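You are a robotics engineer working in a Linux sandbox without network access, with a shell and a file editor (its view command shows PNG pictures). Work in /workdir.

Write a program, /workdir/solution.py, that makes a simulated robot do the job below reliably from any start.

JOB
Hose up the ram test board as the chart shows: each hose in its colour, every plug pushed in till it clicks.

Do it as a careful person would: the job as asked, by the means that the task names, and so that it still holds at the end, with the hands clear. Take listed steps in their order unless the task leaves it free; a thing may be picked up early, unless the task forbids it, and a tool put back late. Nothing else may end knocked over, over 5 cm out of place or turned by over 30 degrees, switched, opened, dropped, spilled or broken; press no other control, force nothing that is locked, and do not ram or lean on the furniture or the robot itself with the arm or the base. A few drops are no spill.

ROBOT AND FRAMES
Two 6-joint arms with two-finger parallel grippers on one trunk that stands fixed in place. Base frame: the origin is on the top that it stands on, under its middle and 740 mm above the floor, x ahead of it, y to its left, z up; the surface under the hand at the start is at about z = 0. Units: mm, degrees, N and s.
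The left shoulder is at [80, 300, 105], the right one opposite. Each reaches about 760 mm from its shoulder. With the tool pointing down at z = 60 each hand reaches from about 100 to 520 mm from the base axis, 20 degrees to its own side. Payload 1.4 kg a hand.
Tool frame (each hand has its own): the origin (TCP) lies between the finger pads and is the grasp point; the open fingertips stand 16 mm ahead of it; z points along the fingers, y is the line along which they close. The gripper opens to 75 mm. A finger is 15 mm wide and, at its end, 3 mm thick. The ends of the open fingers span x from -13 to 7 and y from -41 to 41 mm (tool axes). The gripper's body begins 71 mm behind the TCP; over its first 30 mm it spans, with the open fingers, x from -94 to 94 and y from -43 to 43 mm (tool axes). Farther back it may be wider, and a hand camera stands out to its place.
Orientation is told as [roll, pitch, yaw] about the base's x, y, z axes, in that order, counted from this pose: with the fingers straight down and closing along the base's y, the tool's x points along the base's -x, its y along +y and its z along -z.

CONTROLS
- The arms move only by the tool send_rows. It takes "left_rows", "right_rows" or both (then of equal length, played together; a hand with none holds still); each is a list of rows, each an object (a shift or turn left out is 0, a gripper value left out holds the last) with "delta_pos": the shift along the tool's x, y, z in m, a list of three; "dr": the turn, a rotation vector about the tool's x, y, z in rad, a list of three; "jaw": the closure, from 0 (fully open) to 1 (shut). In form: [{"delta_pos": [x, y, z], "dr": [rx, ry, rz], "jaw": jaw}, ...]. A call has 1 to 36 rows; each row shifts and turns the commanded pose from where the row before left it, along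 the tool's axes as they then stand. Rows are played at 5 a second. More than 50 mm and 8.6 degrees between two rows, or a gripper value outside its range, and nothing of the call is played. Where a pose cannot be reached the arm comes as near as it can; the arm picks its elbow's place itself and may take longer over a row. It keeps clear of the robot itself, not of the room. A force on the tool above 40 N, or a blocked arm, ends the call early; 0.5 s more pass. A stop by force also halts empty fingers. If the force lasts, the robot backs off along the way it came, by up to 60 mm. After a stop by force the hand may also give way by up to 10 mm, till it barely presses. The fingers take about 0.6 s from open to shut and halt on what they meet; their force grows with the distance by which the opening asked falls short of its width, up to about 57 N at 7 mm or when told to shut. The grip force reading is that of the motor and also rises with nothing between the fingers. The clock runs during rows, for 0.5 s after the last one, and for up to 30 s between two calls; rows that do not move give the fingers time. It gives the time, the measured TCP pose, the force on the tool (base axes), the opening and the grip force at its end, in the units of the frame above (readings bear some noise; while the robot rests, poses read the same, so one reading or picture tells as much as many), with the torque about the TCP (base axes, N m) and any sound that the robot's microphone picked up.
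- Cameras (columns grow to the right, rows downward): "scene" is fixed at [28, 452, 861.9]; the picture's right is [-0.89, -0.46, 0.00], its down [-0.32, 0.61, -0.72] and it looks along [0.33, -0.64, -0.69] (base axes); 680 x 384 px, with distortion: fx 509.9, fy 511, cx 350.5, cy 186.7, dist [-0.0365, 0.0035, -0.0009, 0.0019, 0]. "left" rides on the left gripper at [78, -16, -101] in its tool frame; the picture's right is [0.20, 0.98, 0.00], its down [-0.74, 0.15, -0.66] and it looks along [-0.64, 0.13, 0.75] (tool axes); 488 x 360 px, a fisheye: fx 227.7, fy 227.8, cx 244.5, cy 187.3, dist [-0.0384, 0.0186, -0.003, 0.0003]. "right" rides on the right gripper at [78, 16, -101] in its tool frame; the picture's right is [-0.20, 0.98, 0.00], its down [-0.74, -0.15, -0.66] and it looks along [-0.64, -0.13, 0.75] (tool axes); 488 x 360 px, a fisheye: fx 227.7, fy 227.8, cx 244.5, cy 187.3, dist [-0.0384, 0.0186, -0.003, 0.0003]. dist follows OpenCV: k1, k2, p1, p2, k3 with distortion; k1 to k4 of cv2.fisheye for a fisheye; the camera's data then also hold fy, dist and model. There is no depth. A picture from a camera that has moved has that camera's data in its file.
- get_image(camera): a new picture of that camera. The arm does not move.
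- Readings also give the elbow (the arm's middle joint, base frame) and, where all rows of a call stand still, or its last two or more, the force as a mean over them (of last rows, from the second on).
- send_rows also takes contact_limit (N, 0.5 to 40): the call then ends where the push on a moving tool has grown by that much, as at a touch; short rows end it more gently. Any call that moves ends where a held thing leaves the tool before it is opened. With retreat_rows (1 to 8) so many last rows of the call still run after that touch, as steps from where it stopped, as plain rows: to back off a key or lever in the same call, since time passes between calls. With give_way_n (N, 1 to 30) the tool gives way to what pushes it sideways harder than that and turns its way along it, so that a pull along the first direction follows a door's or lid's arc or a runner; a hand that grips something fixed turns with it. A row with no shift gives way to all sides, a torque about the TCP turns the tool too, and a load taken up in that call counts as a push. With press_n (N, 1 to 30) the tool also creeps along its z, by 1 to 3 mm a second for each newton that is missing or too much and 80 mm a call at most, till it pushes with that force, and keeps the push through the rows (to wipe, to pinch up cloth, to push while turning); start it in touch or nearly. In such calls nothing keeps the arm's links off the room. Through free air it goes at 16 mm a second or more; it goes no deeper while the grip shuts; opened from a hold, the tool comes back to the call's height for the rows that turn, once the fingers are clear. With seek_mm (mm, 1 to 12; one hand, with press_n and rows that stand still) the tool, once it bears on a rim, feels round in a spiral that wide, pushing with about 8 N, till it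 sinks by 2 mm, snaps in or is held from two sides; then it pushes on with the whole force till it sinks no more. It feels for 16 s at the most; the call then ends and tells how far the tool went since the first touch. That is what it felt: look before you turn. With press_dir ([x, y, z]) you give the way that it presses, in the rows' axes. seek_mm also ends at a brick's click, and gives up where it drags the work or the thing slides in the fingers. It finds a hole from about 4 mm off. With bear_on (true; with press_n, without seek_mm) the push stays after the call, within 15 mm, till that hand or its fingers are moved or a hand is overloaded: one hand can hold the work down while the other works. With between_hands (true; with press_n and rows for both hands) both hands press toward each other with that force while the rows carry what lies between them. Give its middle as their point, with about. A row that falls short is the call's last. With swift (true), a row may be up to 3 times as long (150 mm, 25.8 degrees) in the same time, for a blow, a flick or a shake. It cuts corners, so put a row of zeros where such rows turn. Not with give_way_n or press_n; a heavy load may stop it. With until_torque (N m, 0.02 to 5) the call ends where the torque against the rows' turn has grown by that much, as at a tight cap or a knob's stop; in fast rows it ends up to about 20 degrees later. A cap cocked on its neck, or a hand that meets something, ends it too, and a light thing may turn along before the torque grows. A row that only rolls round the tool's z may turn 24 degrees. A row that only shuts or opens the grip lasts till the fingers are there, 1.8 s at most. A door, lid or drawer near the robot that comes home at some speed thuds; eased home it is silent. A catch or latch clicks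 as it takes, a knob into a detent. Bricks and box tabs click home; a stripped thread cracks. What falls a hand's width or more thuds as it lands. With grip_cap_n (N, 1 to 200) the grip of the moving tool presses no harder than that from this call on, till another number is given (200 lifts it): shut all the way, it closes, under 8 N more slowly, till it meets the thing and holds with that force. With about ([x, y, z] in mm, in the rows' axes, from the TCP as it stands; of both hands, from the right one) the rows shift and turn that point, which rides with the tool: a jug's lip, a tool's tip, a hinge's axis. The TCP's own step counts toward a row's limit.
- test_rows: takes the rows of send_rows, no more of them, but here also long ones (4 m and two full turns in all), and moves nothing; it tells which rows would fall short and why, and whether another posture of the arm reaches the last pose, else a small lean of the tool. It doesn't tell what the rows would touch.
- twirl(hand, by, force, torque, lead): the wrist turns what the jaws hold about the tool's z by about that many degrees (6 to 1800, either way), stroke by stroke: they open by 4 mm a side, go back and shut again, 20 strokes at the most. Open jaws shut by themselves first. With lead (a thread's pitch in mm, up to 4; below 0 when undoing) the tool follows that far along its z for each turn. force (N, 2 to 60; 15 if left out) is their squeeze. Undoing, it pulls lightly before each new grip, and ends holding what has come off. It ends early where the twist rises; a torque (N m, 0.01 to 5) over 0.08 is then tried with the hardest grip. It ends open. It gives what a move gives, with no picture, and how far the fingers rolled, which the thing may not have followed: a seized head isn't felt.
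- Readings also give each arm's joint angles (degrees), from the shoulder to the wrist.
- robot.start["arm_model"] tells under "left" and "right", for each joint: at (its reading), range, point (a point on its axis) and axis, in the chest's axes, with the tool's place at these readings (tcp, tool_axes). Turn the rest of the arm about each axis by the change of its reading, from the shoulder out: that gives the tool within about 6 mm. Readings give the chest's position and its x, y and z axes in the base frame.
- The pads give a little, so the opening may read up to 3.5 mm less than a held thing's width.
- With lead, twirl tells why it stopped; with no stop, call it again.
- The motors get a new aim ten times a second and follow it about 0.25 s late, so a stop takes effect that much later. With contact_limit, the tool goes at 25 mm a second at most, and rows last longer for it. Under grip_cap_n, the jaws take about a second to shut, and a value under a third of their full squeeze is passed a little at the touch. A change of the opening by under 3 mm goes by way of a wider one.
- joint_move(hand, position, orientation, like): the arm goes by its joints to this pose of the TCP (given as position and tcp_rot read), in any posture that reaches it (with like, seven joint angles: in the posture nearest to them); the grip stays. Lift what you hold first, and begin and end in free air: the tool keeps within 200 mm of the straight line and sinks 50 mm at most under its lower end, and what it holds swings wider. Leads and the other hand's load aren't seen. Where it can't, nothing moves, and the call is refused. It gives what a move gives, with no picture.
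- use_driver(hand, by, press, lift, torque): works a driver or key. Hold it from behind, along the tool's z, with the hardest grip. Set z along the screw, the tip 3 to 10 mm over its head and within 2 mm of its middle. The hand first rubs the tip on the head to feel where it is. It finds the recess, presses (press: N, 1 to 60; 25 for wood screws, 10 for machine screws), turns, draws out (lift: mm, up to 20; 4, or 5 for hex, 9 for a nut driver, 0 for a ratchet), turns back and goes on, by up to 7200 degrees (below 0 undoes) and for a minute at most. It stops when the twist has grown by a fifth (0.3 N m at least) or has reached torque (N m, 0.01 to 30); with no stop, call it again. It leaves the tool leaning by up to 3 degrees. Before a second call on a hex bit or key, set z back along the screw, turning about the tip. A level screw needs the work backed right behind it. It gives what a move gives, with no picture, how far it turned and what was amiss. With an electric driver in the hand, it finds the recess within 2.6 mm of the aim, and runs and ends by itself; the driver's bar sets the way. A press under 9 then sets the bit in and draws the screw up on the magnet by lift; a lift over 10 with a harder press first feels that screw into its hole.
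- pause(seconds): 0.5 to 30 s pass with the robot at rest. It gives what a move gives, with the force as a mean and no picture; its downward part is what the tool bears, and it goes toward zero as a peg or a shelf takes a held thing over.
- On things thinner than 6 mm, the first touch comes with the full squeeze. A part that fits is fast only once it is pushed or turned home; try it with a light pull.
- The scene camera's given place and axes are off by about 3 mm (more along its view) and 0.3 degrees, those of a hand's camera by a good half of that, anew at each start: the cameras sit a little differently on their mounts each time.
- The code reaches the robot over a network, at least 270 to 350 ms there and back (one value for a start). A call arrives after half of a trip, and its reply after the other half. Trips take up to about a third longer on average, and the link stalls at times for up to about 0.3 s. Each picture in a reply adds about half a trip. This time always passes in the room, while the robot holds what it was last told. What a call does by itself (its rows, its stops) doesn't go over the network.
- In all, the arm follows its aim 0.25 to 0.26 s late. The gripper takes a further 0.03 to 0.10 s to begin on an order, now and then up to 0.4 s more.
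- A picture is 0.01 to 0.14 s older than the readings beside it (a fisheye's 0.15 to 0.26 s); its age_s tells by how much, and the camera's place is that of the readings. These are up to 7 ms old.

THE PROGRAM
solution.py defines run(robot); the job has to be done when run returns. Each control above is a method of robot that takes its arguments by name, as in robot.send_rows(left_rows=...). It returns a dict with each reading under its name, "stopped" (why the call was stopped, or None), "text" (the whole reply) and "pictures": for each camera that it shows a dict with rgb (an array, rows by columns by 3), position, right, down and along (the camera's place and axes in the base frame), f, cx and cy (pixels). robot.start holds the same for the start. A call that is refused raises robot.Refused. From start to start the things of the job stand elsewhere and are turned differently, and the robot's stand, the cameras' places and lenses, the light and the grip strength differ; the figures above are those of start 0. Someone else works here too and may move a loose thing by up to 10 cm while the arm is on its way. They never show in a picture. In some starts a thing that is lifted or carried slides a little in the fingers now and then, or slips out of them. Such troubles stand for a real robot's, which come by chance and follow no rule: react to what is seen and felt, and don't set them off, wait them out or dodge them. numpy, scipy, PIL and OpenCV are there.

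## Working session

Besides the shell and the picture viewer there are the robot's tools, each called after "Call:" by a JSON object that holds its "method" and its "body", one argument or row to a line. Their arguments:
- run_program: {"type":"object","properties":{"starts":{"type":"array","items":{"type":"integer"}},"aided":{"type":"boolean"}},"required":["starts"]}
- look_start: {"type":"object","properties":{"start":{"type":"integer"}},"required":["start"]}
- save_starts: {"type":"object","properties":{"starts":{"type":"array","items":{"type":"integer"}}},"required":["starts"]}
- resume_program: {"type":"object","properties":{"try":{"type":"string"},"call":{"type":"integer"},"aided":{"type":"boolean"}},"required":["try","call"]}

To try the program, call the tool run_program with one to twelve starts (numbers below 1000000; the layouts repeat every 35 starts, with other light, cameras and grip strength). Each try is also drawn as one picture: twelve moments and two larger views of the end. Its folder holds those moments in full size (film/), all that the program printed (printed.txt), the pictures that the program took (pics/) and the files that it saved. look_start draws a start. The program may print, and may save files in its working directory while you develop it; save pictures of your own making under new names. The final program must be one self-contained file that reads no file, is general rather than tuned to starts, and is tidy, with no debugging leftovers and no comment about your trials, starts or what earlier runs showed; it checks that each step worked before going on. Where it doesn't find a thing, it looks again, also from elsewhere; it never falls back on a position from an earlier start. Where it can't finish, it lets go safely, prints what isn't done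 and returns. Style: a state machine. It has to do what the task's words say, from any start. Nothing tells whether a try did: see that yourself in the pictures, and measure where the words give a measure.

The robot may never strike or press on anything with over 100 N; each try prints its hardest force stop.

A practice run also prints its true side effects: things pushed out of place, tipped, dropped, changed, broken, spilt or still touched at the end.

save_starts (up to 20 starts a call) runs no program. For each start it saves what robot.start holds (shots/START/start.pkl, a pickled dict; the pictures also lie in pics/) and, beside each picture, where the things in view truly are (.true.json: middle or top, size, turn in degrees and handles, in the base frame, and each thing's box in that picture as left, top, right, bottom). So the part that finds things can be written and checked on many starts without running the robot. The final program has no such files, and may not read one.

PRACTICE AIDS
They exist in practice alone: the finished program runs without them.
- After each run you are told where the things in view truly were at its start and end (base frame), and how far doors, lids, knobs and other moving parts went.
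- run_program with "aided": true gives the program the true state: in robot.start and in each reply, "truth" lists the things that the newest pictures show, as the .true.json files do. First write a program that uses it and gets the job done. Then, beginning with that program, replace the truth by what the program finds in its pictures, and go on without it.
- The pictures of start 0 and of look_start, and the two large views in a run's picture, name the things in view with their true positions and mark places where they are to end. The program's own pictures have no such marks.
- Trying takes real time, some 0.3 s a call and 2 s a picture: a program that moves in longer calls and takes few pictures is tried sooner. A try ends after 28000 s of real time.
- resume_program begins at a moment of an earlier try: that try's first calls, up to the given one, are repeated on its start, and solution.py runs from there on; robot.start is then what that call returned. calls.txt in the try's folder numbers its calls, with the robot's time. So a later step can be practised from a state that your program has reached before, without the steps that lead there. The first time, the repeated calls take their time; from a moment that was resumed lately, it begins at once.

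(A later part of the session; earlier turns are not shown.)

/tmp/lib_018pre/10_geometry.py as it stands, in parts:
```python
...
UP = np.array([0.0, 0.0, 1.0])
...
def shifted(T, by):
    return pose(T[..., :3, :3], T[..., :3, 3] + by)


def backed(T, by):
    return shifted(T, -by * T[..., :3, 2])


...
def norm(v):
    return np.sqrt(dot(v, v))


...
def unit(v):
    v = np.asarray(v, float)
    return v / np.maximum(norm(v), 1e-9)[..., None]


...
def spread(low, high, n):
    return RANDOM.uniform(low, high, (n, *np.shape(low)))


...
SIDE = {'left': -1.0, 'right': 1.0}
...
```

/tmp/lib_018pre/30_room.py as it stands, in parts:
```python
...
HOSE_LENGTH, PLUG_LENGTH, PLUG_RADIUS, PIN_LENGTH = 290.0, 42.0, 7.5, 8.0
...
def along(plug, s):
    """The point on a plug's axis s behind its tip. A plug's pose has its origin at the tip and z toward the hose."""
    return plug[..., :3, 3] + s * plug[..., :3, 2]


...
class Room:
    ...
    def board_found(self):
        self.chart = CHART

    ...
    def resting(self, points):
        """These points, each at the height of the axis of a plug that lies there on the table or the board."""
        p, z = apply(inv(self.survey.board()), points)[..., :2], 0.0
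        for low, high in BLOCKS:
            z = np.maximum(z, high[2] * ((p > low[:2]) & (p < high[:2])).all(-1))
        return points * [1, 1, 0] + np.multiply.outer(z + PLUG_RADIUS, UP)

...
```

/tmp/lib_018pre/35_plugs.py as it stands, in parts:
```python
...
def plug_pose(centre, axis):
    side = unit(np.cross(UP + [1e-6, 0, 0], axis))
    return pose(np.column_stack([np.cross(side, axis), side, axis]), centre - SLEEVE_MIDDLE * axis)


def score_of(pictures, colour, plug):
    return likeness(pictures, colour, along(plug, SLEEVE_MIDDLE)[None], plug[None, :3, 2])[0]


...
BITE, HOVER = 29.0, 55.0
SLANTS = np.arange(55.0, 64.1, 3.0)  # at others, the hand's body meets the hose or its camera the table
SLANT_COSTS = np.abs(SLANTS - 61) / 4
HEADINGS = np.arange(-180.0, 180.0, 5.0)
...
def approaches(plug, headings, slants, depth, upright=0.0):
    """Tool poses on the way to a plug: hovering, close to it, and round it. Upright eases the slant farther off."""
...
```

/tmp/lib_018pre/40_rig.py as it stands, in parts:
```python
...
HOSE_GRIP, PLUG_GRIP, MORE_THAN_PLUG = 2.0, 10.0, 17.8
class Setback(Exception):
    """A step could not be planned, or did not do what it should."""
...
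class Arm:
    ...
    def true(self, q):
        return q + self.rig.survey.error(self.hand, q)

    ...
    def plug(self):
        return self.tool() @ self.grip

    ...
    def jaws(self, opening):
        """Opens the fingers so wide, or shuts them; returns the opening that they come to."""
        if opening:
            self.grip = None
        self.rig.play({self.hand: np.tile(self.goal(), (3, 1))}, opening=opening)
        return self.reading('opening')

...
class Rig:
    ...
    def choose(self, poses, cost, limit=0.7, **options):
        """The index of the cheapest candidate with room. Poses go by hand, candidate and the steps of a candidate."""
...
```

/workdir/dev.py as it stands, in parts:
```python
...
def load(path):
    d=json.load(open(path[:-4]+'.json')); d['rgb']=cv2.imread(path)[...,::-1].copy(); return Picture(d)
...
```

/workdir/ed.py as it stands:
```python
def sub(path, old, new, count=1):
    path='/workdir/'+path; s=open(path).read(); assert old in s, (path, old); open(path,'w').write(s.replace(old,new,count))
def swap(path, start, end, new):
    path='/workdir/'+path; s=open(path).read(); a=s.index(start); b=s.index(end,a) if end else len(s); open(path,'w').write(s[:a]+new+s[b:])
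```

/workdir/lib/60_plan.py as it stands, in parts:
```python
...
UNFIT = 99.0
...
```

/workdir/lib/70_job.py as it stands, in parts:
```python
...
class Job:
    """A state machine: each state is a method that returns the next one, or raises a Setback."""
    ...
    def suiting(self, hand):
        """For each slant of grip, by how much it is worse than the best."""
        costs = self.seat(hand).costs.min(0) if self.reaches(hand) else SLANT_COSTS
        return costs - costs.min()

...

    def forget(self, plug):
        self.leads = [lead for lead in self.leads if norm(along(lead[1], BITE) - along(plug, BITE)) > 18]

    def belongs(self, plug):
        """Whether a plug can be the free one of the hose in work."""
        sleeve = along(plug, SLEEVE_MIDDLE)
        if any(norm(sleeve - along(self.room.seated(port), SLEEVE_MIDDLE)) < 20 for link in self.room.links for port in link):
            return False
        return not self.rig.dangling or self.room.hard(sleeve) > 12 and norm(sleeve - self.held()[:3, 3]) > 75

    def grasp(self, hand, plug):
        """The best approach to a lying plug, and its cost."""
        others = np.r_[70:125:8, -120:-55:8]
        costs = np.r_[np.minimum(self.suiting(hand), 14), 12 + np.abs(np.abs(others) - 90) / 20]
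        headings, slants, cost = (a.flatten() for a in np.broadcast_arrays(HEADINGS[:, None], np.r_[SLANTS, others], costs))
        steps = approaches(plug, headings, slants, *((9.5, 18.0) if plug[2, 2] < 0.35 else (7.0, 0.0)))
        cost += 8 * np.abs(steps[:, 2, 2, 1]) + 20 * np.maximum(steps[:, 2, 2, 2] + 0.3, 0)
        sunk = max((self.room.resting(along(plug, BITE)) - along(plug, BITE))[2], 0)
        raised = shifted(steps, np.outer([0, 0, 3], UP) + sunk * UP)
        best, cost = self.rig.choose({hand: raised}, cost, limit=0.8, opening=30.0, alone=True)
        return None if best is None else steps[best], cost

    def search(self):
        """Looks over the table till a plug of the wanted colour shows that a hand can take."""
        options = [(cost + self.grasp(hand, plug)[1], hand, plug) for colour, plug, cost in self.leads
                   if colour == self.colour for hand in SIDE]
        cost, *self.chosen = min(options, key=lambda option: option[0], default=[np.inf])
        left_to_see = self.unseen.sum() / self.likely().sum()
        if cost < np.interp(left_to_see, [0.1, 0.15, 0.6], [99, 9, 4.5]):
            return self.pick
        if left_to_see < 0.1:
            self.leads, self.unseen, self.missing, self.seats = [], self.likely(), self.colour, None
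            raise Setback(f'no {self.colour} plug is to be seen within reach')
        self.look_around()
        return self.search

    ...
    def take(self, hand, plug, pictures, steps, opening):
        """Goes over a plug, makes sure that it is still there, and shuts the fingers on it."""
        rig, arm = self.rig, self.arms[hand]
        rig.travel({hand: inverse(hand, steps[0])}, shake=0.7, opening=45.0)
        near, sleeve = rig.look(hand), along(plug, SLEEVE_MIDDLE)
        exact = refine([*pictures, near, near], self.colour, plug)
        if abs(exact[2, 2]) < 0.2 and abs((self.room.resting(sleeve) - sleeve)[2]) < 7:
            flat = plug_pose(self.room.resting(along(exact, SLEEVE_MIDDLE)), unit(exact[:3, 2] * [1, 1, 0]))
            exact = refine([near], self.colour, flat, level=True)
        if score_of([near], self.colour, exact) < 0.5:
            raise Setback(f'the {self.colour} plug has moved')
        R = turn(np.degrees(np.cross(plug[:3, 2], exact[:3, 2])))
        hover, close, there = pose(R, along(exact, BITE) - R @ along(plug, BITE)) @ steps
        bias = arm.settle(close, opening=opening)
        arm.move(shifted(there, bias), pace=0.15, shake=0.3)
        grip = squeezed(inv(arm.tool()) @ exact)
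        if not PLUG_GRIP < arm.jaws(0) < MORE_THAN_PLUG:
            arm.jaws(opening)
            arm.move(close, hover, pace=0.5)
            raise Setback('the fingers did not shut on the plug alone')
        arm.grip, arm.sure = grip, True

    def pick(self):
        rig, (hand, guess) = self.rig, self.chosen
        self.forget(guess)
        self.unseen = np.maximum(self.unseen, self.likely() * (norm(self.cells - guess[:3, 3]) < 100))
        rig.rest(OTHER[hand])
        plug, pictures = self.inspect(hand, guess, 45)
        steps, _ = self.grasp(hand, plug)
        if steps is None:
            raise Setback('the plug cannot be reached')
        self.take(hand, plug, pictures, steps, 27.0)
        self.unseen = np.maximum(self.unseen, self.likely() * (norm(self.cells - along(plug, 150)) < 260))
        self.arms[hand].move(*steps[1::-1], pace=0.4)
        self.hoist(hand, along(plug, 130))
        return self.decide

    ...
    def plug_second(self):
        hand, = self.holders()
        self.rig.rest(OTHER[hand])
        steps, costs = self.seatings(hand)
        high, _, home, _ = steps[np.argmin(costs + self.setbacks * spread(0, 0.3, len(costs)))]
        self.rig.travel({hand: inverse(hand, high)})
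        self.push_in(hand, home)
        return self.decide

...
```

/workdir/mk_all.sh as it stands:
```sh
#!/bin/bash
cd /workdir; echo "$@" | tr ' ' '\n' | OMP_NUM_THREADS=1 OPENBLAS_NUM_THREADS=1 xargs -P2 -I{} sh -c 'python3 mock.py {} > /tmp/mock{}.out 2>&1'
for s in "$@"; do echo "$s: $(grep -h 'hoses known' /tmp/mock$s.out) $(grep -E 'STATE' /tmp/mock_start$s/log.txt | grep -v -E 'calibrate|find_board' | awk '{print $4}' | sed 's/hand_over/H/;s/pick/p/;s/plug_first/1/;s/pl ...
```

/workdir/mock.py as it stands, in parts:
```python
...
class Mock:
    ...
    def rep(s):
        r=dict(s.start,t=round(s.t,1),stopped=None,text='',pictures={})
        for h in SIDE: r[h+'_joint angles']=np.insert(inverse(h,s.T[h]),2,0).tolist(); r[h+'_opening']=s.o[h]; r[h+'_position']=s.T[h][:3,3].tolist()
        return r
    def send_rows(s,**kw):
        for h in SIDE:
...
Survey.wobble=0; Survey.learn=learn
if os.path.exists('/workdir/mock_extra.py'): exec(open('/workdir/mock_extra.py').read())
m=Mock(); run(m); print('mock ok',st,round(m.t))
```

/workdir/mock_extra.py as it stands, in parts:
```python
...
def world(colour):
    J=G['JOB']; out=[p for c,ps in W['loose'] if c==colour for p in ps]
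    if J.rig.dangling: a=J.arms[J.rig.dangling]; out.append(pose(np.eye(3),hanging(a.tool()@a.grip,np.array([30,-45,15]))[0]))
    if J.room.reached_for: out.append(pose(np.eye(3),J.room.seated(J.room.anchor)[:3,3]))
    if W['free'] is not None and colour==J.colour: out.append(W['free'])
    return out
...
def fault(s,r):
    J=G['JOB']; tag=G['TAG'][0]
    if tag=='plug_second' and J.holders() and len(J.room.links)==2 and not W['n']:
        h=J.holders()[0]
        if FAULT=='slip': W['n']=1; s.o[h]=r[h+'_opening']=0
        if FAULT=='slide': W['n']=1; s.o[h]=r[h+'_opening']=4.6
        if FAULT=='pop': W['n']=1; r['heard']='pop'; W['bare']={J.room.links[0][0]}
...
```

```bash
cd /workdir && cat /tmp/mock7.out; grep -v -E "^\[[0-9 ]+\]    (felt|push)" /tmp/mock_start7/log.txt | cut -c1-250 | head -120
```

```text
hand_over: there is no free way for the arm
search: no blue plug is to be seen within reach
search: no blue plug is to be seen within reach
search: no blue plug is to be seen within reach
search: no blue plug is to be seen within reach
search: no blue plug is to be seen within reach
search: no blue plug is to be seen within reach
search: no blue plug is to be seen within reach
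search: no blue plug is to be seen within reach
search: no blue plug is to be seen within reach
search: no blue plug is to be seen within reach
search: no blue plug is to be seen within reach
Not done: the blue hose from TAIL1 to A1
mock ok 7 1509
[0 0] STATE find_board ('black', 'OUT', 'P') [] 
[4 14] STATE calibrate ('black', 'OUT', 'P') [] 
[20 59] STATE calibrate ('black', 'OUT', 'P') [] 
[39 119] PLAN ['OUT', 'TAIL2', 'TAIL1', 'NOSE2', 'NOSE1'] ['left OUT hd -105 c 0.0', 'right P hd 120 c 2.3']
[41 122] STATE pick ('black', 'OUT', 'P') [] 
[42 128]   inspect left [138.  112.6   7.5] hd 4
[46 139]   found [138.  112.6   7.5] off [0. 0. 0.] hd 4 tilt 90 scores [0.9, 0.9] truth black [-0.   1.4 -0.5] tilt 90 yaw -90.0
[48 143]   exact [0. 0. 0.] 0.0 [0.9, 0.9, 0.9, 0.9]
[48 143]   exact [0. 0. 0.] 0.0 [0.9]
[51 152]   take left op 13.5 hd 4 slant 61 at [-5.   0.   9.5] tipz -2.1 crowd 0.95
[53 162] STATE hand_over ('black', 'OUT', 'P') ['left'] 
[55 174]   inspect right [233.3 113.7  96.6] hd 0
[59 185]   found [179.6 120.6 111.6] off [-53.6   6.9  15. ] hd 0 tilt 0 scores [0.9, 0.9] truth black [ -41.6   -6.6 -104.6] tilt 90 yaw -90.0
[59 185]   held [329.8 215.4 355.4] x_z -0.47 rise 6 drift [ 30. -45.  15.]
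[59 185]   approach cost 0.2 clear 8 bulge 15 slant 55 tight 0.00
[61 190]   exact [0. 0. 0.] 0.0 [0.9, 0.9, 0.9, 0.9]
[64 199]   take right op 13.5 hd 20 slant 55 at [-5.  0.  7.] tipz 104.6 crowd 0.62
[64 199]   twist 16 holder at [329.8 215.4 355.4] rise 6 hd -148
[64 199] STATE plug_first ('black', 'OUT', 'P') ['left', 'right'] 
[64 199]   wait at [186.   36.7  54.8] axis [-0.6 -0.1  0.8] tension 0.00 hard 10@0 left [ 41.  -6. 137.  30.  31. -68.] tcp [180.  34.  64.] slack 29; right [ 91. -15. 122.  77. 120.  46.] tcp [ 113. -140.  116.] slack 11; crowd 0.00 hose 0.00 cramp
[70 216]   PORT OUT left hd -120 slant 61 hover [-0. -0.  7.] lean [0. 0.] op 13.5  truth [ 16.9 -95.3 -63. ] z 8.0 tilt 91 | left [ 41.  -8. 134.  34.  31. -68.] tcp [180.  34.  79.] slack 29; crowd 0.00 hose 0.00 cramp -2.35
[74 233] STATE plug_second ('black', 'OUT', 'P') ['right'] OUT
[81 257]   PORT P right hd 120 slant 55 hover [-0.  0.  7.] lean [ 0. -0.] op 13.5  truth [152.   17.3 -63. ] z 8.0 tilt 91 | right [ 37. -12. 134.  48.  36. -78.] tcp [179. -72.  79.] slack 34; crowd 0.00 hose 0.00 cramp -2.31
[85 274] PLAN ['TAIL2', 'TAIL1', 'NOSE2', 'NOSE1'] ['right TAIL2 hd 75 c 1.6', 'left A2 hd -25 c 0.9']
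[96 305] STATE pick ('blue', 'TAIL2', 'A2') [] 
[97 308]   inspect left [83.2 57.1  7.5] hd 19
[101 320]   found [83.2 57.1  7.5] off [0. 0. 0.] hd 19 tilt 90 scores [0.9, 0.9] truth blue  [0.8 0.9 0.5] tilt 91 yaw -71.0
[103 329]   exact [0. 0. 0.] 0.0 [0.9, 0.9, 0.9, 0.9]
[103 329]   exact [0. 0. 0.] 0.0 [0.9]
[106 338]   take left op 13.5 hd -161 slant -56 at [-5.   0.   9.5] tipz -4.6 crowd 2.07
[109 350] STATE hand_over ('blue', 'TAIL2', 'A2') ['left'] 
[111 363]   inspect right [219.  140.7  63.3] hd 0
[115 378]   found [176.3 173.8  78.3] off [-42.7  33.2  15. ] hd 0 tilt 0 scores [0.9, 0.9] truth black [-38.3 -59.8 -71.3] tilt 90 yaw -90.0
[115 378]   held [321.4 171.7 367.2] x_z -0.86 rise -22 drift [ 30. -45.  15.]
[115 378]   approach cost 1.1 clear 8 bulge 7 slant 58 tight 0.00
[115 378] NO ROUTE from right [ 72.   6.  85.  55. 101.  34.] tcp [193.  78. 207.] slack 33; crowd 0.20 hose 0.09 cramp -2.43 
   to right [ 95.  18.  98.  30. 140.  49.] tcp [128. 146. 115.] slack 38; crowd 0.00 hose -0.00 cramp -2.84
[115 378]    edge 22 right [ 72.   6.  85.  55. 101.  34.] tcp [193.  78. 207.] slack 33; crowd 0.20 hose 0.09 cramp -2.43
[115 378]    edge 24 right [ 86.   6.  98.  29. 141.  57.] tcp [197. 127. 207.] slack 37; crowd 1.23 hose 0.44 cramp -2.85
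[115 378]   take right op 26.0 hd 38 
[115 378]   SETBACK hand_over there is no free way for the arm line [1578, 1887, 18, 1447, 1077, 1818, 1072] ['take', '_take', 'take', 'travel', 'route', 'route']
[115 378] STATE hand_over ('blue', 'TAIL2', 'A2') ['left'] 
[119 403]   inspect right [ 283.5 -380.9   71.2] hd 0
[123 417]   found [ 229.6 -385.1   86.2] off [-53.9  -4.1  15. ] hd 0 tilt 0 scores [0.9, 0.9] truth orang [ 45.4  50.1 -78.2] tilt 91 yaw -103.0
[123 417]   held [ 358.3 -261.6  330.5] x_z -0.18 rise 1 drift [ 30. -45.  15.]
[123 417]   NO CHOICE approach 27 [1.25, 1.3, 1.15] right [ 15. -58. 152.  55. 138.  51.] tcp [ 211. -363.   94.] slack 23; crowd 1.30 hose 0.44 cramp 1.30
[123 417] STATE hand_over ('blue', 'TAIL2', 'A2') ['left'] 
[126 433]   inspect right [ 299.7 -364.3   92.1] hd -61
[130 442]   found [ 299.7 -364.3   92.1] off [ 0. -0. -0.] hd 0 tilt 0 scores [0.9, 0.9] truth orang [  7.3 -30.7 -83.1] tilt 88 yaw -92.0
[130 442]   held [ 440.  -254.1  336.3] x_z -0.18 rise 1 drift [ 30. -45.  15.]
[130 442]   approach cost 0.2 clear 11 bulge 6 slant 61 tight 0.00
[132 446]   exact [0. 0. 0.] 0.0 [0.9, 0.9, 0.9, 0.9]
[135 456]   take right op 13.5 hd 35 slant 61 at [-5.  0.  7.] tipz 85.2 crowd 0.55
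[135 456]   twist 0 holder at [ 440.  -254.1  336.3] rise 1 hd -144
[135 456] STATE let_go ('blue', 'TAIL2', 'A2') ['left', 'right'] 
[139 469] PLAN ['TAIL2', 'TAIL1', 'NOSE2', 'NOSE1'] ['right TAIL2 hd 75 c 1.6', 'left A2 hd -25 c 0.9']
[139 469] STATE hand_over ('blue', 'TAIL2', 'A2') ['right'] 
[142 485]   inspect left [273.2 129.1 131.8] hd 0
[146 497]   found [303.8 173.6 146.8] off [30.6 44.6 15. ] hd 0 tilt 0 scores [0.9, 0.9] truth blue  [  93.2   -6.6 -138.8] tilt 91 yaw -71.0
[146 497]   held [331.6   1.6 392.8] x_z -0.18 rise 0 drift [ 30. -45.  15.]
[146 497]   approach cost 1.0 clear 15 bulge 16 slant 58 tight 0.00
[148 503]   exact [0. 0. 0.] 0.0 [0.9, 0.9, 0.9, 0.9]
[151 513]   take left op 13.5 hd -65 slant 58 at [-5.  0.  7.] tipz 139.9 crowd 0.66
[151 513]   twist 97 holder at [331.6   1.6 392.8] rise 0 hd 131
[151 513] STATE plug_first ('blue', 'TAIL2', 'A2') ['left', 'right'] 
[151 513]   wait at [131.8  22.1  69.7] axis [0.1 0.  1. ] tension 0.00 hard 8@15 right [  7. -22. 151.  16.  36. -50.] tcp [ 283. -155.   61.] slack 24; left [ 40.  -9. 131.   3.  57. -19.] tcp [296.  -4. 131.] slack 44; crowd 0.08 hose 0.00 cramp -
[157 530]   PORT TAIL2 right hd 75 slant 61 hover [-0.  0.  7.] lean [ 0. -0.] op 13.5  truth [-184.2  -39.   -61. ] z 8.0 tilt 91 | hard 12@43 right [  7. -23. 148.  21.  36. -50.] tcp [ 283. -155.   76.] slack 27; crowd 0.00 hose 0.00 cramp -2.08
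[161 547] STATE plug_second ('blue', 'TAIL2', 'A2') ['left'] TAIL2
[169 576]   PORT A2 left hd -25 slant 58 hover [-0.  0.  7.] lean [ 0. -0.] op 13.5  truth [151.5 -88.2 -63. ] z 8.0 tilt 91 | arm 12@46 left [ 90.  30.  89.  27. 140.  49.] tcp [ 167. -187.   78.] slack 38; crowd 1.38 hose 0.00 cramp -0.70
[173 592] PLAN ['TAIL1', 'NOSE2', 'NOSE1'] ['left TAIL1 hd -115 c 1.0', 'right A1 hd 10 c 3.6']
[179 604]   SETBACK search no blue plug is to be seen within reach line [1405] []
[179 604] PLAN ['NOSE2', 'TAIL1', 'NOSE1'] ['right NOSE2 hd 65 c 1.3', 'left B2 hd -75 c 6.7']
[190 637] STATE pick ('orange', 'NOSE2', 'B2') [] 
[190 637]   inspect right [ 307.  -394.1    7.5] hd -177
[194 648]   found [ 307.  -394.1    7.5] off [0. 0. 0.] hd -177 tilt 90 scores [0.9, 0.9] truth orang [ 0.  -0.9  1.5] tilt 88 yaw -92.0
[196 652]   exact [0. 0. 0.] 0.0 [0.9, 0.9, 0.9, 0.9]
[196 652]   exact [0. 0. 0.] 0.0 [0.9]
[199 660]   take right op 13.5 hd 3 slant -88 at [-5.   0.   9.5] tipz 0.6 crowd 0.62
[201 669] STATE hand_over ('orange', 'NOSE2', 'B2') ['right'] 
[204 686]   inspect left [328.4 167.4  65.7] hd 0
[208 697]   found [356.4 213.6  80.7] off [28.1 46.2 15. ] hd 0 tilt 0 scores [0.9, 0.9] truth blue  [ 40.6 -46.6 -72.7] tilt 91 yaw -71.0
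[208 697]   held [385.8  60.1 357.1] x_z -0.42 rise -19 drift [ 30. -45.  15.]
[208 697]   approach cost 0.2 clear 9 bulge 16 slant 55 tight 0.00
[210 702]   exact [0. 0. 0.] 0.0 [0.9, 0.9, 0.9, 0.9]
[213 711]   take left op 13.5 hd 20 slant 55 at [-5.  0.  7.] tipz 73.7 crowd 0.67
[213 711]   twist 0 holder at [385.8  60.1 357.1] rise -19 hd 134
[213 711] STATE let_go ('orange', 'NOSE2', 'B2') ['left', 'right'] 
[218 733] PLAN ['NOSE2', 'TAIL1', 'NOSE1'] ['right NOSE2 hd 65 c 1.3', 'left B2 hd -75 c 6.7']
[218 733] STATE hand_over ('orange', 'NOSE2', 'B2') ['left'] 
[224 766]   inspect right [308.5 117.2 155.5] hd 0
[228 777]   found [356.6  92.4 170.5] off [ 48.  -24.8  15. ] hd 0 tilt 0 scores [0.9, 0.9] truth blue  [  40.4   74.6 -162.5] tilt 91 yaw -71.0
[228 777]   held [181.2  39.8 364.6] x_z -0.22 rise 40 drift [ 30. -45.  15.]
[228 777]   approach cost 0.2 clear 14 bulge 6 slant 61 tight 0.00
[230 781]   exact [0. 0. 0.] 0.0 [0.9, 0.9, 0.9, 0.9]
[233 790]   take right op 13.5 hd -255 slant 61 at [-5.  0.  7.] tipz 163.6 crowd 0.81
[233 790]   twist 33 holder at [181.2  39.8 364.6] rise 40 hd 51
[233 790] STATE plug_first ('orange', 'NOSE2', 'B2') ['left', 'right'] 
[233 790]   wait at [137.   59.6  61.6] axis [-0.1 -0.3  1. ] tension 0.00 hard 8@15 right [-16. -22. 149.  37.  30. -71.] tcp [ 281. -235.   61.] slack 26; left [ 49.  14.  96.  33.  63. -16.] tcp [294. -74. 124.] slack 55; crowd 0.00 hose 0.00 cram
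[239 810]   PORT NOSE2 right hd 65 slant 61 hover [-0.  0.  7.] lean [ 0. -0.] op 13.5  truth [-102.1  -36.6  -61. ] z 8.0 tilt 91 | right [-16. -23. 146.  41.  30. -71.] tcp [ 281. -235.   76.] slack 28; crowd 0.02 hose 0.00 cramp -1.52
[243 827] STATE plug_second ('orange', 'NOSE2', 'B2') ['left'] NOSE2
[250 854]   PORT B2 left hd -75 slant 55 hover [-0.  0.  7.] lean [ 0. -0.] op 13.5  truth [124.4  70.2 -63. ] z 8.0 tilt 91 | hard 14@5 soft -33@33 left [ 79.  25. 100.  -0.  93.   2.] tcp [ 173. -225.   79.] slack 75; crowd 0.70 hose 0.00 cramp -2.
[254 871] PLAN ['TAIL1', 'NOSE1'] ['left TAIL1 hd -115 c 1.0', 'right A1 hd 10 c 3.6']
[265 901]   SETBACK search no blue plug is to be seen within reach line [1405] []
[265 901] PLAN ['NOSE1', 'TAIL1'] ['right B1 hd 100 c 8.3', 'left NOSE1 hd -110 c 0.0']
[281 942] STATE pick ('orange', 'NOSE1', 'B1') [] 
[281 942]   inspect right [ 275.5 -334.6    7.5] hd 167
[285 951]   found [ 275.5 -334.6    7.5] off [0. 0. 0.] hd 167 tilt 90 scores [0.9, 0.9] truth orang [-0.5 -0.4  0.5] tilt 91 yaw -103.0
[287 958]   exact [0. 0. 0.] 0.0 [0.9, 0.9, 0.9, 0.9]
[287 958]   exact [0. 0. 0.] 0.0 [0.9]
[290 967]   take right op 13.5 hd -13 slant -96 at [-5.   0.   9.5] tipz 0.2 crowd 0.99
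[292 974] STATE hand_over ('orange', 'NOSE1', 'B1') ['right'] 
[295 991]   inspect left [302.9 111.5  97.9] hd 0
[299 1003]   found [338.9 151.8 112.9] off [36.  40.4 15. ] hd 0 tilt 0 scores [0.9, 0.9] truth blue  [  58.1   15.2 -104.9] tilt 91 yaw -71.0
[299 1003]   held [341.9 -11.  383.4] x_z -0.24 rise -17 drift [ 30. -45.  15.]
[299 1003]   approach cost 0.3 clear 6 bulge 17 slant 61 tight 0.00
[301 1008]   exact [0. 0. 0.] 0.0 [0.9, 0.9, 0.9, 0.9]
[304 1017]   take left op 13.5 hd 15 slant 61 at [-5.  0.  7.] tipz 106.0 crowd 0.68
[304 1017]   twist 0 holder at [341.9 -11.  383.4] rise -17 hd 125
[304 1017] STATE let_go ('orange', 'NOSE1', 'B1') ['left', 'right'] 
[309 1038] PLAN ['NOSE1', 'TAIL1'] ['right B1 hd 100 c 8.3', 'left NOSE1 hd -110 c 0.0']
```

```bash
cd /workdir && python3 - <<'E'
from ed import *
sub('lib/70_job.py','''        high, _, home, _ = steps[np.argmin(costs + self.setbacks * spread(0, 0.3, len(costs)))]
''','''        best, cost = self.rig.choose({hand: steps[:, :3]}, costs + self.setbacks * spread(0, 0.3, len(costs)), limit=1.5)
        if cost > UNFIT:
            raise Setback('there is no way to the port')
        high, _, home, _ = steps[best]
''')
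E
./mk.sh e8; cat > q45.py <<'E'
from q44 import *
import json,glob
for st,B in ((7,(230,-120)),):
    tr=list({(t['name'],tuple(t['centre'])):t for f in glob.glob(f'/workdir/shots/{st}/pics/*.true.json') for t in json.load(open(f))['things']}.values())
    for t in tr:
        if 'hose' in t['name']: print(t['name'],t['centre'],t.get('yaw'),t.get('corners') if 'air' in t['name'] else '')
E
python3 q45.py
```

```text
black air hose [304.0, 123.0, 6.0] None [[159.0, 114.0, 7.0], [159.0, 114.0, 7.0], [449.0, 134.0, 7.0], [449.0, 134.0, 7.0]]
black hose plug [138.0, 114.0, 7.0] -90.0 
black hose plug [469.0, 136.0, 7.0] -83.0 
blue air hose [240.0, 112.0, 4.0] None [[103.0, 64.0, 8.0], [103.0, 64.0, 8.0], [377.0, 160.0, 8.0], [377.0, 160.0, 8.0]]
blue hose plug [84.0, 58.0, 8.0] -71.0 
blue hose plug [397.0, 167.0, 8.0] -71.0 
orange air hose [113.0, -298.0, 5.0] None [[-28.0, -266.0, 8.0], [255.0, -330.0, 8.0], [255.0, -330.0, 8.0], [-28.0, -266.0, 8.0]]
orange hose plug [-48.0, -262.0, 8.0] -103.0 
orange hose plug [275.0, -335.0, 8.0] -103.0 
blue air hose [268.0, -391.0, 4.0] None [[125.0, -417.0, 8.0], [125.0, -417.0, 8.0], [411.0, -365.0, 8.0], [411.0, -365.0, 8.0]]
blue hose plug [105.0, -420.0, 8.0] -80.0 
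blue hose plug [431.0, -361.0, 8.0] -80.0 
orange air hose [141.0, -398.0, 5.0] None [[-4.0, -408.0, 7.0], [-4.0, -408.0, 7.0], [286.0, -395.0, 9.0], [286.0, -395.0, 9.0]]
orange hose plug [-24.0, -410.0, 8.0] -86.0 
orange hose plug [307.0, -395.0, 9.0] -92.0 
hose chart [481.0, -115.0, 133.0] -90.0 
```

```bash
cd /workdir && cat > q45.py <<'E'
from q44 import *
import json,glob,sys
BOARDS={**{k:(230,-120) for k in(7,34)},28:(228,-166),29:(242,-22),8:(284,-169),26:(284,-169),0:(385,-270),30:(385,-270),6:(385,-215),33:(385,-215),18:(340,-226),**{k:(383,-70) for k in(4,21,24,32)},31:(380,-120),**{k:(338,-122) for k in(16,17,25)},1:(336,-166)}
def hoses_of(st):
    tr=list({(t['name'],tuple(t['centre'])):t for f in glob.glob(f'/workdir/shots/{st}/pics/*.true.json') for t in json.load(open(f))['things']}.values()); out=[]
    for t in tr:
        if not t['name'].endswith('air hose'): continue
        c=np.array(t['corners'],float); i,j=np.unravel_index(norm(c[:,None]-c).argmax(),(4,4)); ax=unit((c[j]-c[i])*[1,1,0])
        if not any(h[0]==t['name'].split()[0] and norm(h[1][0][:3,3]+h[1][1][:3,3]-c[i]-c[j])<25 for h in out):
            out.append((t['name'].split()[0],[plug_pose(c[i]*[1,1,0]+7.5*UP-11*ax,ax),plug_pose(c[j]*[1,1,0]+7.5*UP+11*ax,-ax)]))
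    return out
def job_for(st):
    job=Job(Rb); job.survey.x[:2]=BOARDS.get(st,(385,30)); job.room.board_found()
    for a in job.arms.values(): a.doubt=0
    job.suiting=lambda hand: SLANT_COSTS
    return job
if __name__=='__main__':
  for st in range(35):
    if st==22: continue
    job=job_for(st); hs=hoses_of(st); s=f'{st:2d} n={len(hs)}'
    for col,ps in hs:
        cs=[min(job.grasp(h,p)[1] for h in SIDE) for p in ps]
        s+=f' | {col[:3]} '+' '.join(f'{c:4.0f}' for c in cs)
        if min(cs)>22: s+=f' !!{[along(p,21)[:2].round().tolist() for p in ps]}'
    print(s,flush=True)
E
time python3 q45.py
```

```text
 0 n=5 | bla    2   18 | blu    0  inf | ora    0   17 | blu    0   17 | ora    0   17
 1 n=5 | bla    1   14 | blu    0   14 | ora    5  inf | blu   14  inf | ora    0  inf
 2 n=5 | bla    1  inf | blu  inf   14 | ora    0  inf | blu    0  inf | ora    1  inf
 3 n=5 | bla    0  inf | blu    1   12 | ora    0  inf | blu  inf   12 | ora    2  inf
 4 n=5 | bla    0  inf | blu    0   14 | ora    3  inf | blu    5  inf | ora    6   16
 5 n=5 | bla  inf   20 | blu    1  inf | ora    0   13 | blu   20   12 | ora  inf   12
 6 n=5 | bla    0   16 | blu   12  inf | ora    2  inf | blu    0   13 | ora    1  inf
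 7 n=5 | bla    0  inf | blu   17   12 | ora  inf   15 | blu  inf  inf !![[104.0, -421.0], [432.0, -361.0]] | ora   13   12
 8 n=5 | bla    0   14 | blu   12    0 | ora    0  inf | blu  inf   13 | ora    0   12
 9 n=5 | bla    0  inf | blu  inf   14 | ora    0   16 | blu    1   14 | ora    0  inf
10 n=5 | bla    2  inf | blu  inf   12 | ora    2   15 | blu    7  inf | ora    1   17
11 n=5 | bla    1   14 | blu    0  inf | ora    4  inf | blu    3   14 | ora   12  inf
12 n=5 | bla   12   13 | blu    1   17 | ora    0   13 | blu    1   18 | ora    1   17
13 n=5 | bla    0  inf | blu  inf   12 | ora  inf  inf !![[156.0, -287.0], [468.0, -174.0]] | blu    0   12 | ora    2   14
14 n=5 | bla    0  inf | blu    6   14 | ora    0   16 | blu    0  inf | ora    0   17
15 n=5 | bla    0  inf | blu    2  inf | ora    1  inf | blu  inf   12 | ora    1   14
16 n=5 | bla    6  inf | blu    0   12 | ora  inf  inf !![[162.0, -340.0], [494.0, -352.0]] | blu    0  inf | ora    0   17
17 n=5 | bla    1    4 | blu    1  inf | ora    0  inf | blu    0   17 | ora    0   12
18 n=5 | bla    0  inf | blu    0   14 | ora  inf   16 | blu    0   17 | ora    0  inf
19 n=5 | bla  inf   14 | blu    0  inf | ora  inf   12 | blu    0   17 | ora    4   14
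20 n=5 | bla    2  inf | blu  inf   14 | ora    0   14 | blu    0  inf | ora    1   16
21 n=5 | bla    0  inf | blu    0   13 | ora   17   13 | blu    1  inf | ora  inf   13
23 n=5 | bla    0   14 | blu  inf   14 | ora    0  inf | blu    0   14 | ora    0   17
24 n=5 | bla    3  inf | blu    2   12 | ora    3  inf | blu    0   17 | ora    1  inf
25 n=5 | bla    0   15 | blu    1  inf | ora    0  inf | blu  inf   13 | ora    0   14
26 n=5 | bla    0  inf | blu    0   14 | ora    1  inf | blu    0   17 | ora    0   12
27 n=5 | bla  inf  inf !![[169.0, 295.0], [496.0, 231.0]] | blu  inf   12 | ora    2  inf | blu    1  inf | ora    8   14
28 n=5 | bla    1    2 | blu    1  inf | ora   12   14 | blu  inf   12 | ora    0   12
29 n=5 | bla  inf   13 | blu    1  inf | ora   15   13 | blu  inf   14 | ora  inf   12
30 n=5 | bla    2  inf | blu    0  inf | ora    0   13 | blu    0   14 | ora   12  inf
31 n=5 | bla    0   13 | blu    0  inf | ora    4  inf | blu    0  inf | ora    1  inf
32 n=5 | bla    1  inf | blu    0   17 | ora    4   13 | blu    1  inf | ora  inf  inf !![[166.0, -353.0], [485.0, -263.0]]
33 n=5 | bla   13  inf | blu    6  inf | ora    0  inf | blu   17   19 | ora    4  inf
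34 n=5 | bla    0  inf | blu    1   14 | ora  inf   14 | blu  inf   12 | ora    0   12
real	0m27.126s
user	0m25.274s
sys	0m1.750s
```

```bash
cd /workdir && cat > q46.py <<'E'
from q45 import *
for st in range(35):
    if st==22: continue
    job=job_for(st)
    for col,ps in hoses_of(st):
        if min(job.grasp(h,p)[1] for h in SIDE for p in ps)>14.5:
            for p in ps: print(st,col,along(p,21)[:2].round(),[f'{min(job.grasp(h,backed(p,-s))[1] for h in SIDE):.0f}' for s in (0,25,40,55,70,90)])
E
python3 q46.py; grep -n "def backed" -A4 lib/10_geometry.py; grep -n "FOOT" lib/10_geometry.py | head
```

```text
5 black [151. 329.] ['inf', 'inf', 'inf', 'inf', '6', '1']
5 black [471. 241.] ['20', '13', '13', '13', '12', '12']
7 orange [ -48. -261.] ['inf', 'inf', 'inf', 'inf', 'inf', 'inf']
7 orange [ 275. -335.] ['15', 'inf', 'inf', 'inf', 'inf', 'inf']
7 blue [ 104. -421.] ['inf', '2', '2', '1', '1', '0']
7 blue [ 432. -361.] ['inf', 'inf', 'inf', 'inf', 'inf', '16']
13 orange [ 156. -287.] ['inf', 'inf', 'inf', 'inf', '4', '0']
13 orange [ 468. -174.] ['inf', '16', '13', '13', '13', '12']
16 orange [ 162. -340.] ['inf', 'inf', 'inf', '5', '1', '4']
16 orange [ 494. -352.] ['inf', 'inf', '17', '14', '14', '13']
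18 orange [  49. -441.] ['inf', 'inf', '6', '1', '1', '2']
18 orange [ 381. -439.] ['16', '13', '13', '13', '12', '12']
27 black [169. 295.] ['inf', 'inf', 'inf', '4', '1', '0']
27 black [496. 231.] ['inf', 'inf', '19', '16', '14', '13']
32 orange [ 166. -353.] ['inf', 'inf', '6', '2', '1', '0']
32 orange [ 485. -263.] ['inf', 'inf', 'inf', 'inf', '16', '13']
33 blue [ 131. -405.] ['17', '6', '2', '2', '2', '2']
33 blue [ 462. -427.] ['19', '16', '16', '16', '13', '13']
57:def backed(T, by):
58-    return shifted(T, -by * T[..., :3, 2])
59-
60-
61-def nudged(T, step):
130:DRAWN_FOOT = {hand: np.array([60.0, -300.0 * side, 105.0]) for hand, side in SIDE.items()}
131:FOOT = dict(DRAWN_FOOT)  # where each arm truly stands, as far as the survey knows
138:    across, shoulder = R[..., 1], FOOT[hand] + 20 * R[..., 0]
157:    wrist = T[..., :3, 3] - R @ WRIST_TO_TCP - FOOT[hand]
```

```bash
cd /workdir && python3 - <<'E'
from ed import *
swap('lib/70_job.py','    def grasp(self, hand, plug):','    def search(self):','''    def grasp(self, hand, plug):
        """The best approach to a lying plug, and its cost. Where there is no room, the hose behind the plug will do."""
        grips = [(slant, 0, min(cost, 14)) for slant, cost in zip(SLANTS, self.suiting(hand))]
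        grips += [(slant, behind, cost + abs(abs(slant) - 90) / 20)
                  for slant in np.r_[70:125:8, -120:-55:8] for behind, cost in ((0, 12), (45, 18), (75, 21))]
        headings, slants, behind, cost = (a.flatten() for a in np.broadcast_arrays(HEADINGS[:, None], *np.transpose(grips)))
        steps = approaches(backed(plug, -behind[:, None]), headings, slants, *((9.5, 18.0) if plug[2, 2] < 0.35 else (7.0, 0.0)))
        cost += 8 * np.abs(steps[:, 2, 2, 1]) + 20 * np.maximum(steps[:, 2, 2, 2] + 0.3, 0)
        sunk = max((self.room.resting(along(plug, BITE)) - along(plug, BITE))[2], 0)
        raised = shifted(steps, np.outer([0, 0, 3], UP) + sunk * UP)
        best, cost = self.rig.choose({hand: raised}, cost, limit=0.8, opening=30.0, alone=True)
        return None if best is None else shifted(steps[best], -3 * (behind[best] > 0) * UP), cost

''')
sub('lib/70_job.py','''        if score_of([near], self.colour, exact) < 0.5:
            raise Setback(f'the {self.colour} plug has moved')
''','''        by_hose = norm(steps[-1, :3, 3] - sleeve) > 30
        if score_of([near], self.colour, exact) < 0.5:
            if not by_hose:
                raise Setback(f'the {self.colour} plug has moved')
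            exact = plug
''')
sub('lib/70_job.py','''        if not PLUG_GRIP < arm.jaws(0) < MORE_THAN_PLUG:
''','''        thinnest, thickest = (HOSE_GRIP, PLUG_GRIP) if by_hose else (PLUG_GRIP, MORE_THAN_PLUG)
        if not thinnest < arm.jaws(0) < thickest:
''')
sub('lib/70_job.py',"arm.grip, arm.sure = grip, True","arm.grip, arm.sure = grip, not by_hose")
sub('mock_extra.py',"""    if tag=='plug_second' and""","""    for h in SIDE:
        if tag=='pick' and s.o[h]==13.5 and J.arms[h].grip is None and min(norm(along(p,29)-s.T[h][:3,3]) for p in world(J.colour))>30: s.o[h]=r[h+'_opening']=4.6
    if tag=='plug_second' and""")
E
grep -n "def shifted" -A6 lib/10_geometry.py; ./mk.sh e8; time ./mk_all.sh 13 7
```

```text
53:def shifted(T, by):
54-    return pose(T[..., :3, :3], T[..., :3, 3] + by)
55-
56-
57-def backed(T, by):
58-    return shifted(T, -by * T[..., :3, 2])
59-
13:  pH12pHLGH12pH12pH12ppHLGH12CF [342 1175] END left 0 real 156 cpu 154
      1 SETBACK pick the orange plug is not where it was expected line [1476, 1881, 1442] ['inspect', 'inspect']
7:  pH12pHLGH12pHLGH12pHLGHH12ppHLGLGH12CF [396 1368] END left 0 real 209 cpu 207
      1 SETBACK let_go there is no free way for the arm line [1590, 1077, 1826, 1072] ['travel', 'route', 'route']
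      1 SETBACK pick the orange plug is not where it was expected line [1476, 1881, 1442] ['inspect', 'inspect']
real	3m29.736s
user	5m59.003s
sys	0m2.823s
```

```bash
cd /workdir && (FAULT=slip ./mk_all.sh 2 > /tmp/f1.txt 2>&1 & FAULT=slide ./mk_all.sh 3 > /tmp/f2.txt 2>&1; wait; cat /tmp/f1.txt /tmp/f2.txt; cat /tmp/mock2.out /tmp/mock3.out)
```

```text
2:  pH12pHLGH12pH12UPH12pHH12pH12CF [350 1170] END left 0 real 136 cpu 135
      1 SETBACK plug_second the plug has slipped from the left hand line [1658, 1096, 1087, 1961, 966, 942] ['rest', '
3:  pH12ppHLGH12pH12UPLGH12pH12pH12CF [355 1190] END left 0 real 119 cpu 118
      1 SETBACK pick the blue plug is not where it was expected line [1476, 1881, 1442] ['inspect', 'inspect']
      1 SETBACK plug_second the plug has slid through the left hand line [1658, 1096, 1087, 1961, 966, 945] ['rest', '
plug_second: the plug has slipped from the left hand
mock ok 2 1170
pick: the blue plug is not where it was expected
plug_second: the plug has slid through the left hand
mock ok 3 1190
```

```bash
cd /workdir && grep -A8 -B8 "SETBACK pick" /tmp/mock_start13/log.txt | cut -c1-220
```

```text
[240 827] STATE plug_second ('black', 'OUT', 'P') ['left'] P
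[246 848]   PORT OUT left hd -75 slant 61 hover [-0. -0.  7.] lean [0. 0.] op 13.5  truth [-118.9  -30.3  -64. ] z 7.0 tilt 92 | left [ -1. -10. 137.  30.  32. -63.] tcp [327. 185.  79.] slack 30; crowd 0.00 hose 0.00 cr
[247 857]    felt 9 [ -5.2  -3.6 -10.2] lean [1.8 1.2] op 13.5 
[248 861]    push 14 [-5.2 -3.6 -6. ] lean [0. 0.] op 13.5 snap
[250 865] PLAN ['NOSE1'] ['right B1 hd -5 c 2.7', 'left NOSE1 hd -85 c 0.1']
[263 903] STATE pick ('orange', 'NOSE1', 'B1') [] 
[264 908]   inspect right [ 513.7 -339.4    7.5] hd -170
[272 931]   lost; truth [([156, -285, 7], -76, 89), ([188, -397, 8], -80, 91), ([467, -172, 7], -64, 90), ([514, -339, 8], -80, 91)]
[272 931]   SETBACK pick the orange plug is not where it was expected line [1476, 1881, 1442] ['inspect', 'inspect']
[274 933] STATE pick ('orange', 'NOSE1', 'B1') [] 
[274 933]   inspect right [ 467.7 -173.8    7.5] hd -160
[278 945]   found [ 467.7 -173.8    7.5] off [0. 0. 0.] hd -160 tilt 90 scores [0.9, 0.9] truth orang [-0.7  1.8 -0.5] tilt 90 yaw -64.0
[280 950]   exact [0. 0. 0.] 0.0 [0.9, 0.9, 0.9, 0.9]
[280 950]   exact [0. 0. 0.] 0.0 [0.9]
[283 960]   take right op 4.6 hd 20 slant -72 at [-48.7   0.   20.6] tipz -5.4 crowd 2.97
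[285 969] STATE hand_over ('orange', 'NOSE1', 'B1') ['right'] 
[287 984]   inspect left [189.3  18.3  76.3] hd 0
```

```bash
cd /workdir && python3 - <<'E'
from ed import *
swap('lib/70_job.py','    def forget(self, plug):','    def belongs(self','''    def forget(self, place, radius):
        """Drops the leads of the colour in work that lie near a place."""
        self.leads = [lead for lead in self.leads if lead[0] != self.colour or norm(along(lead[1], BITE) - place) > radius]

''')
sub('lib/70_job.py','self.forget(guess)','self.forget(along(guess, BITE), 18)')
sub('lib/70_job.py','''        self.take(hand, plug, pictures, steps, 27.0)
''','''        self.take(hand, plug, pictures, steps, 27.0)
        self.forget(along(plug, HOSE_LENGTH + PLUG_LENGTH), 80)
''')
sub('lib/70_job.py','-3 * (behind[best] > 0) * UP','-2 * (behind[best] > 0) * UP')
E
./mk.sh e8; (FAULT=pop ./mk_all.sh 9 > /tmp/f1.txt 2>&1 & ./mk_all.sh 29 > /tmp/f2.txt 2>&1; wait; cat /tmp/f1.txt /tmp/f2.txt; cat /tmp/mock9.out /tmp/mock29.out)
```

```text
9:  pH12pHLGH12pH12CUPH12pH12pH12CF [367 1227] END left 0 real 123 cpu 121
      1 SETBACK check the blue hose has come out line [1756] []
29:  pHHLGH12pH12pHLGH12pHLGH12pHLGH12CF [394 1339] END left 0 real 177 cpu 176
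check: the blue hose has come out
mock ok 9 1227
mock ok 29 1339
```

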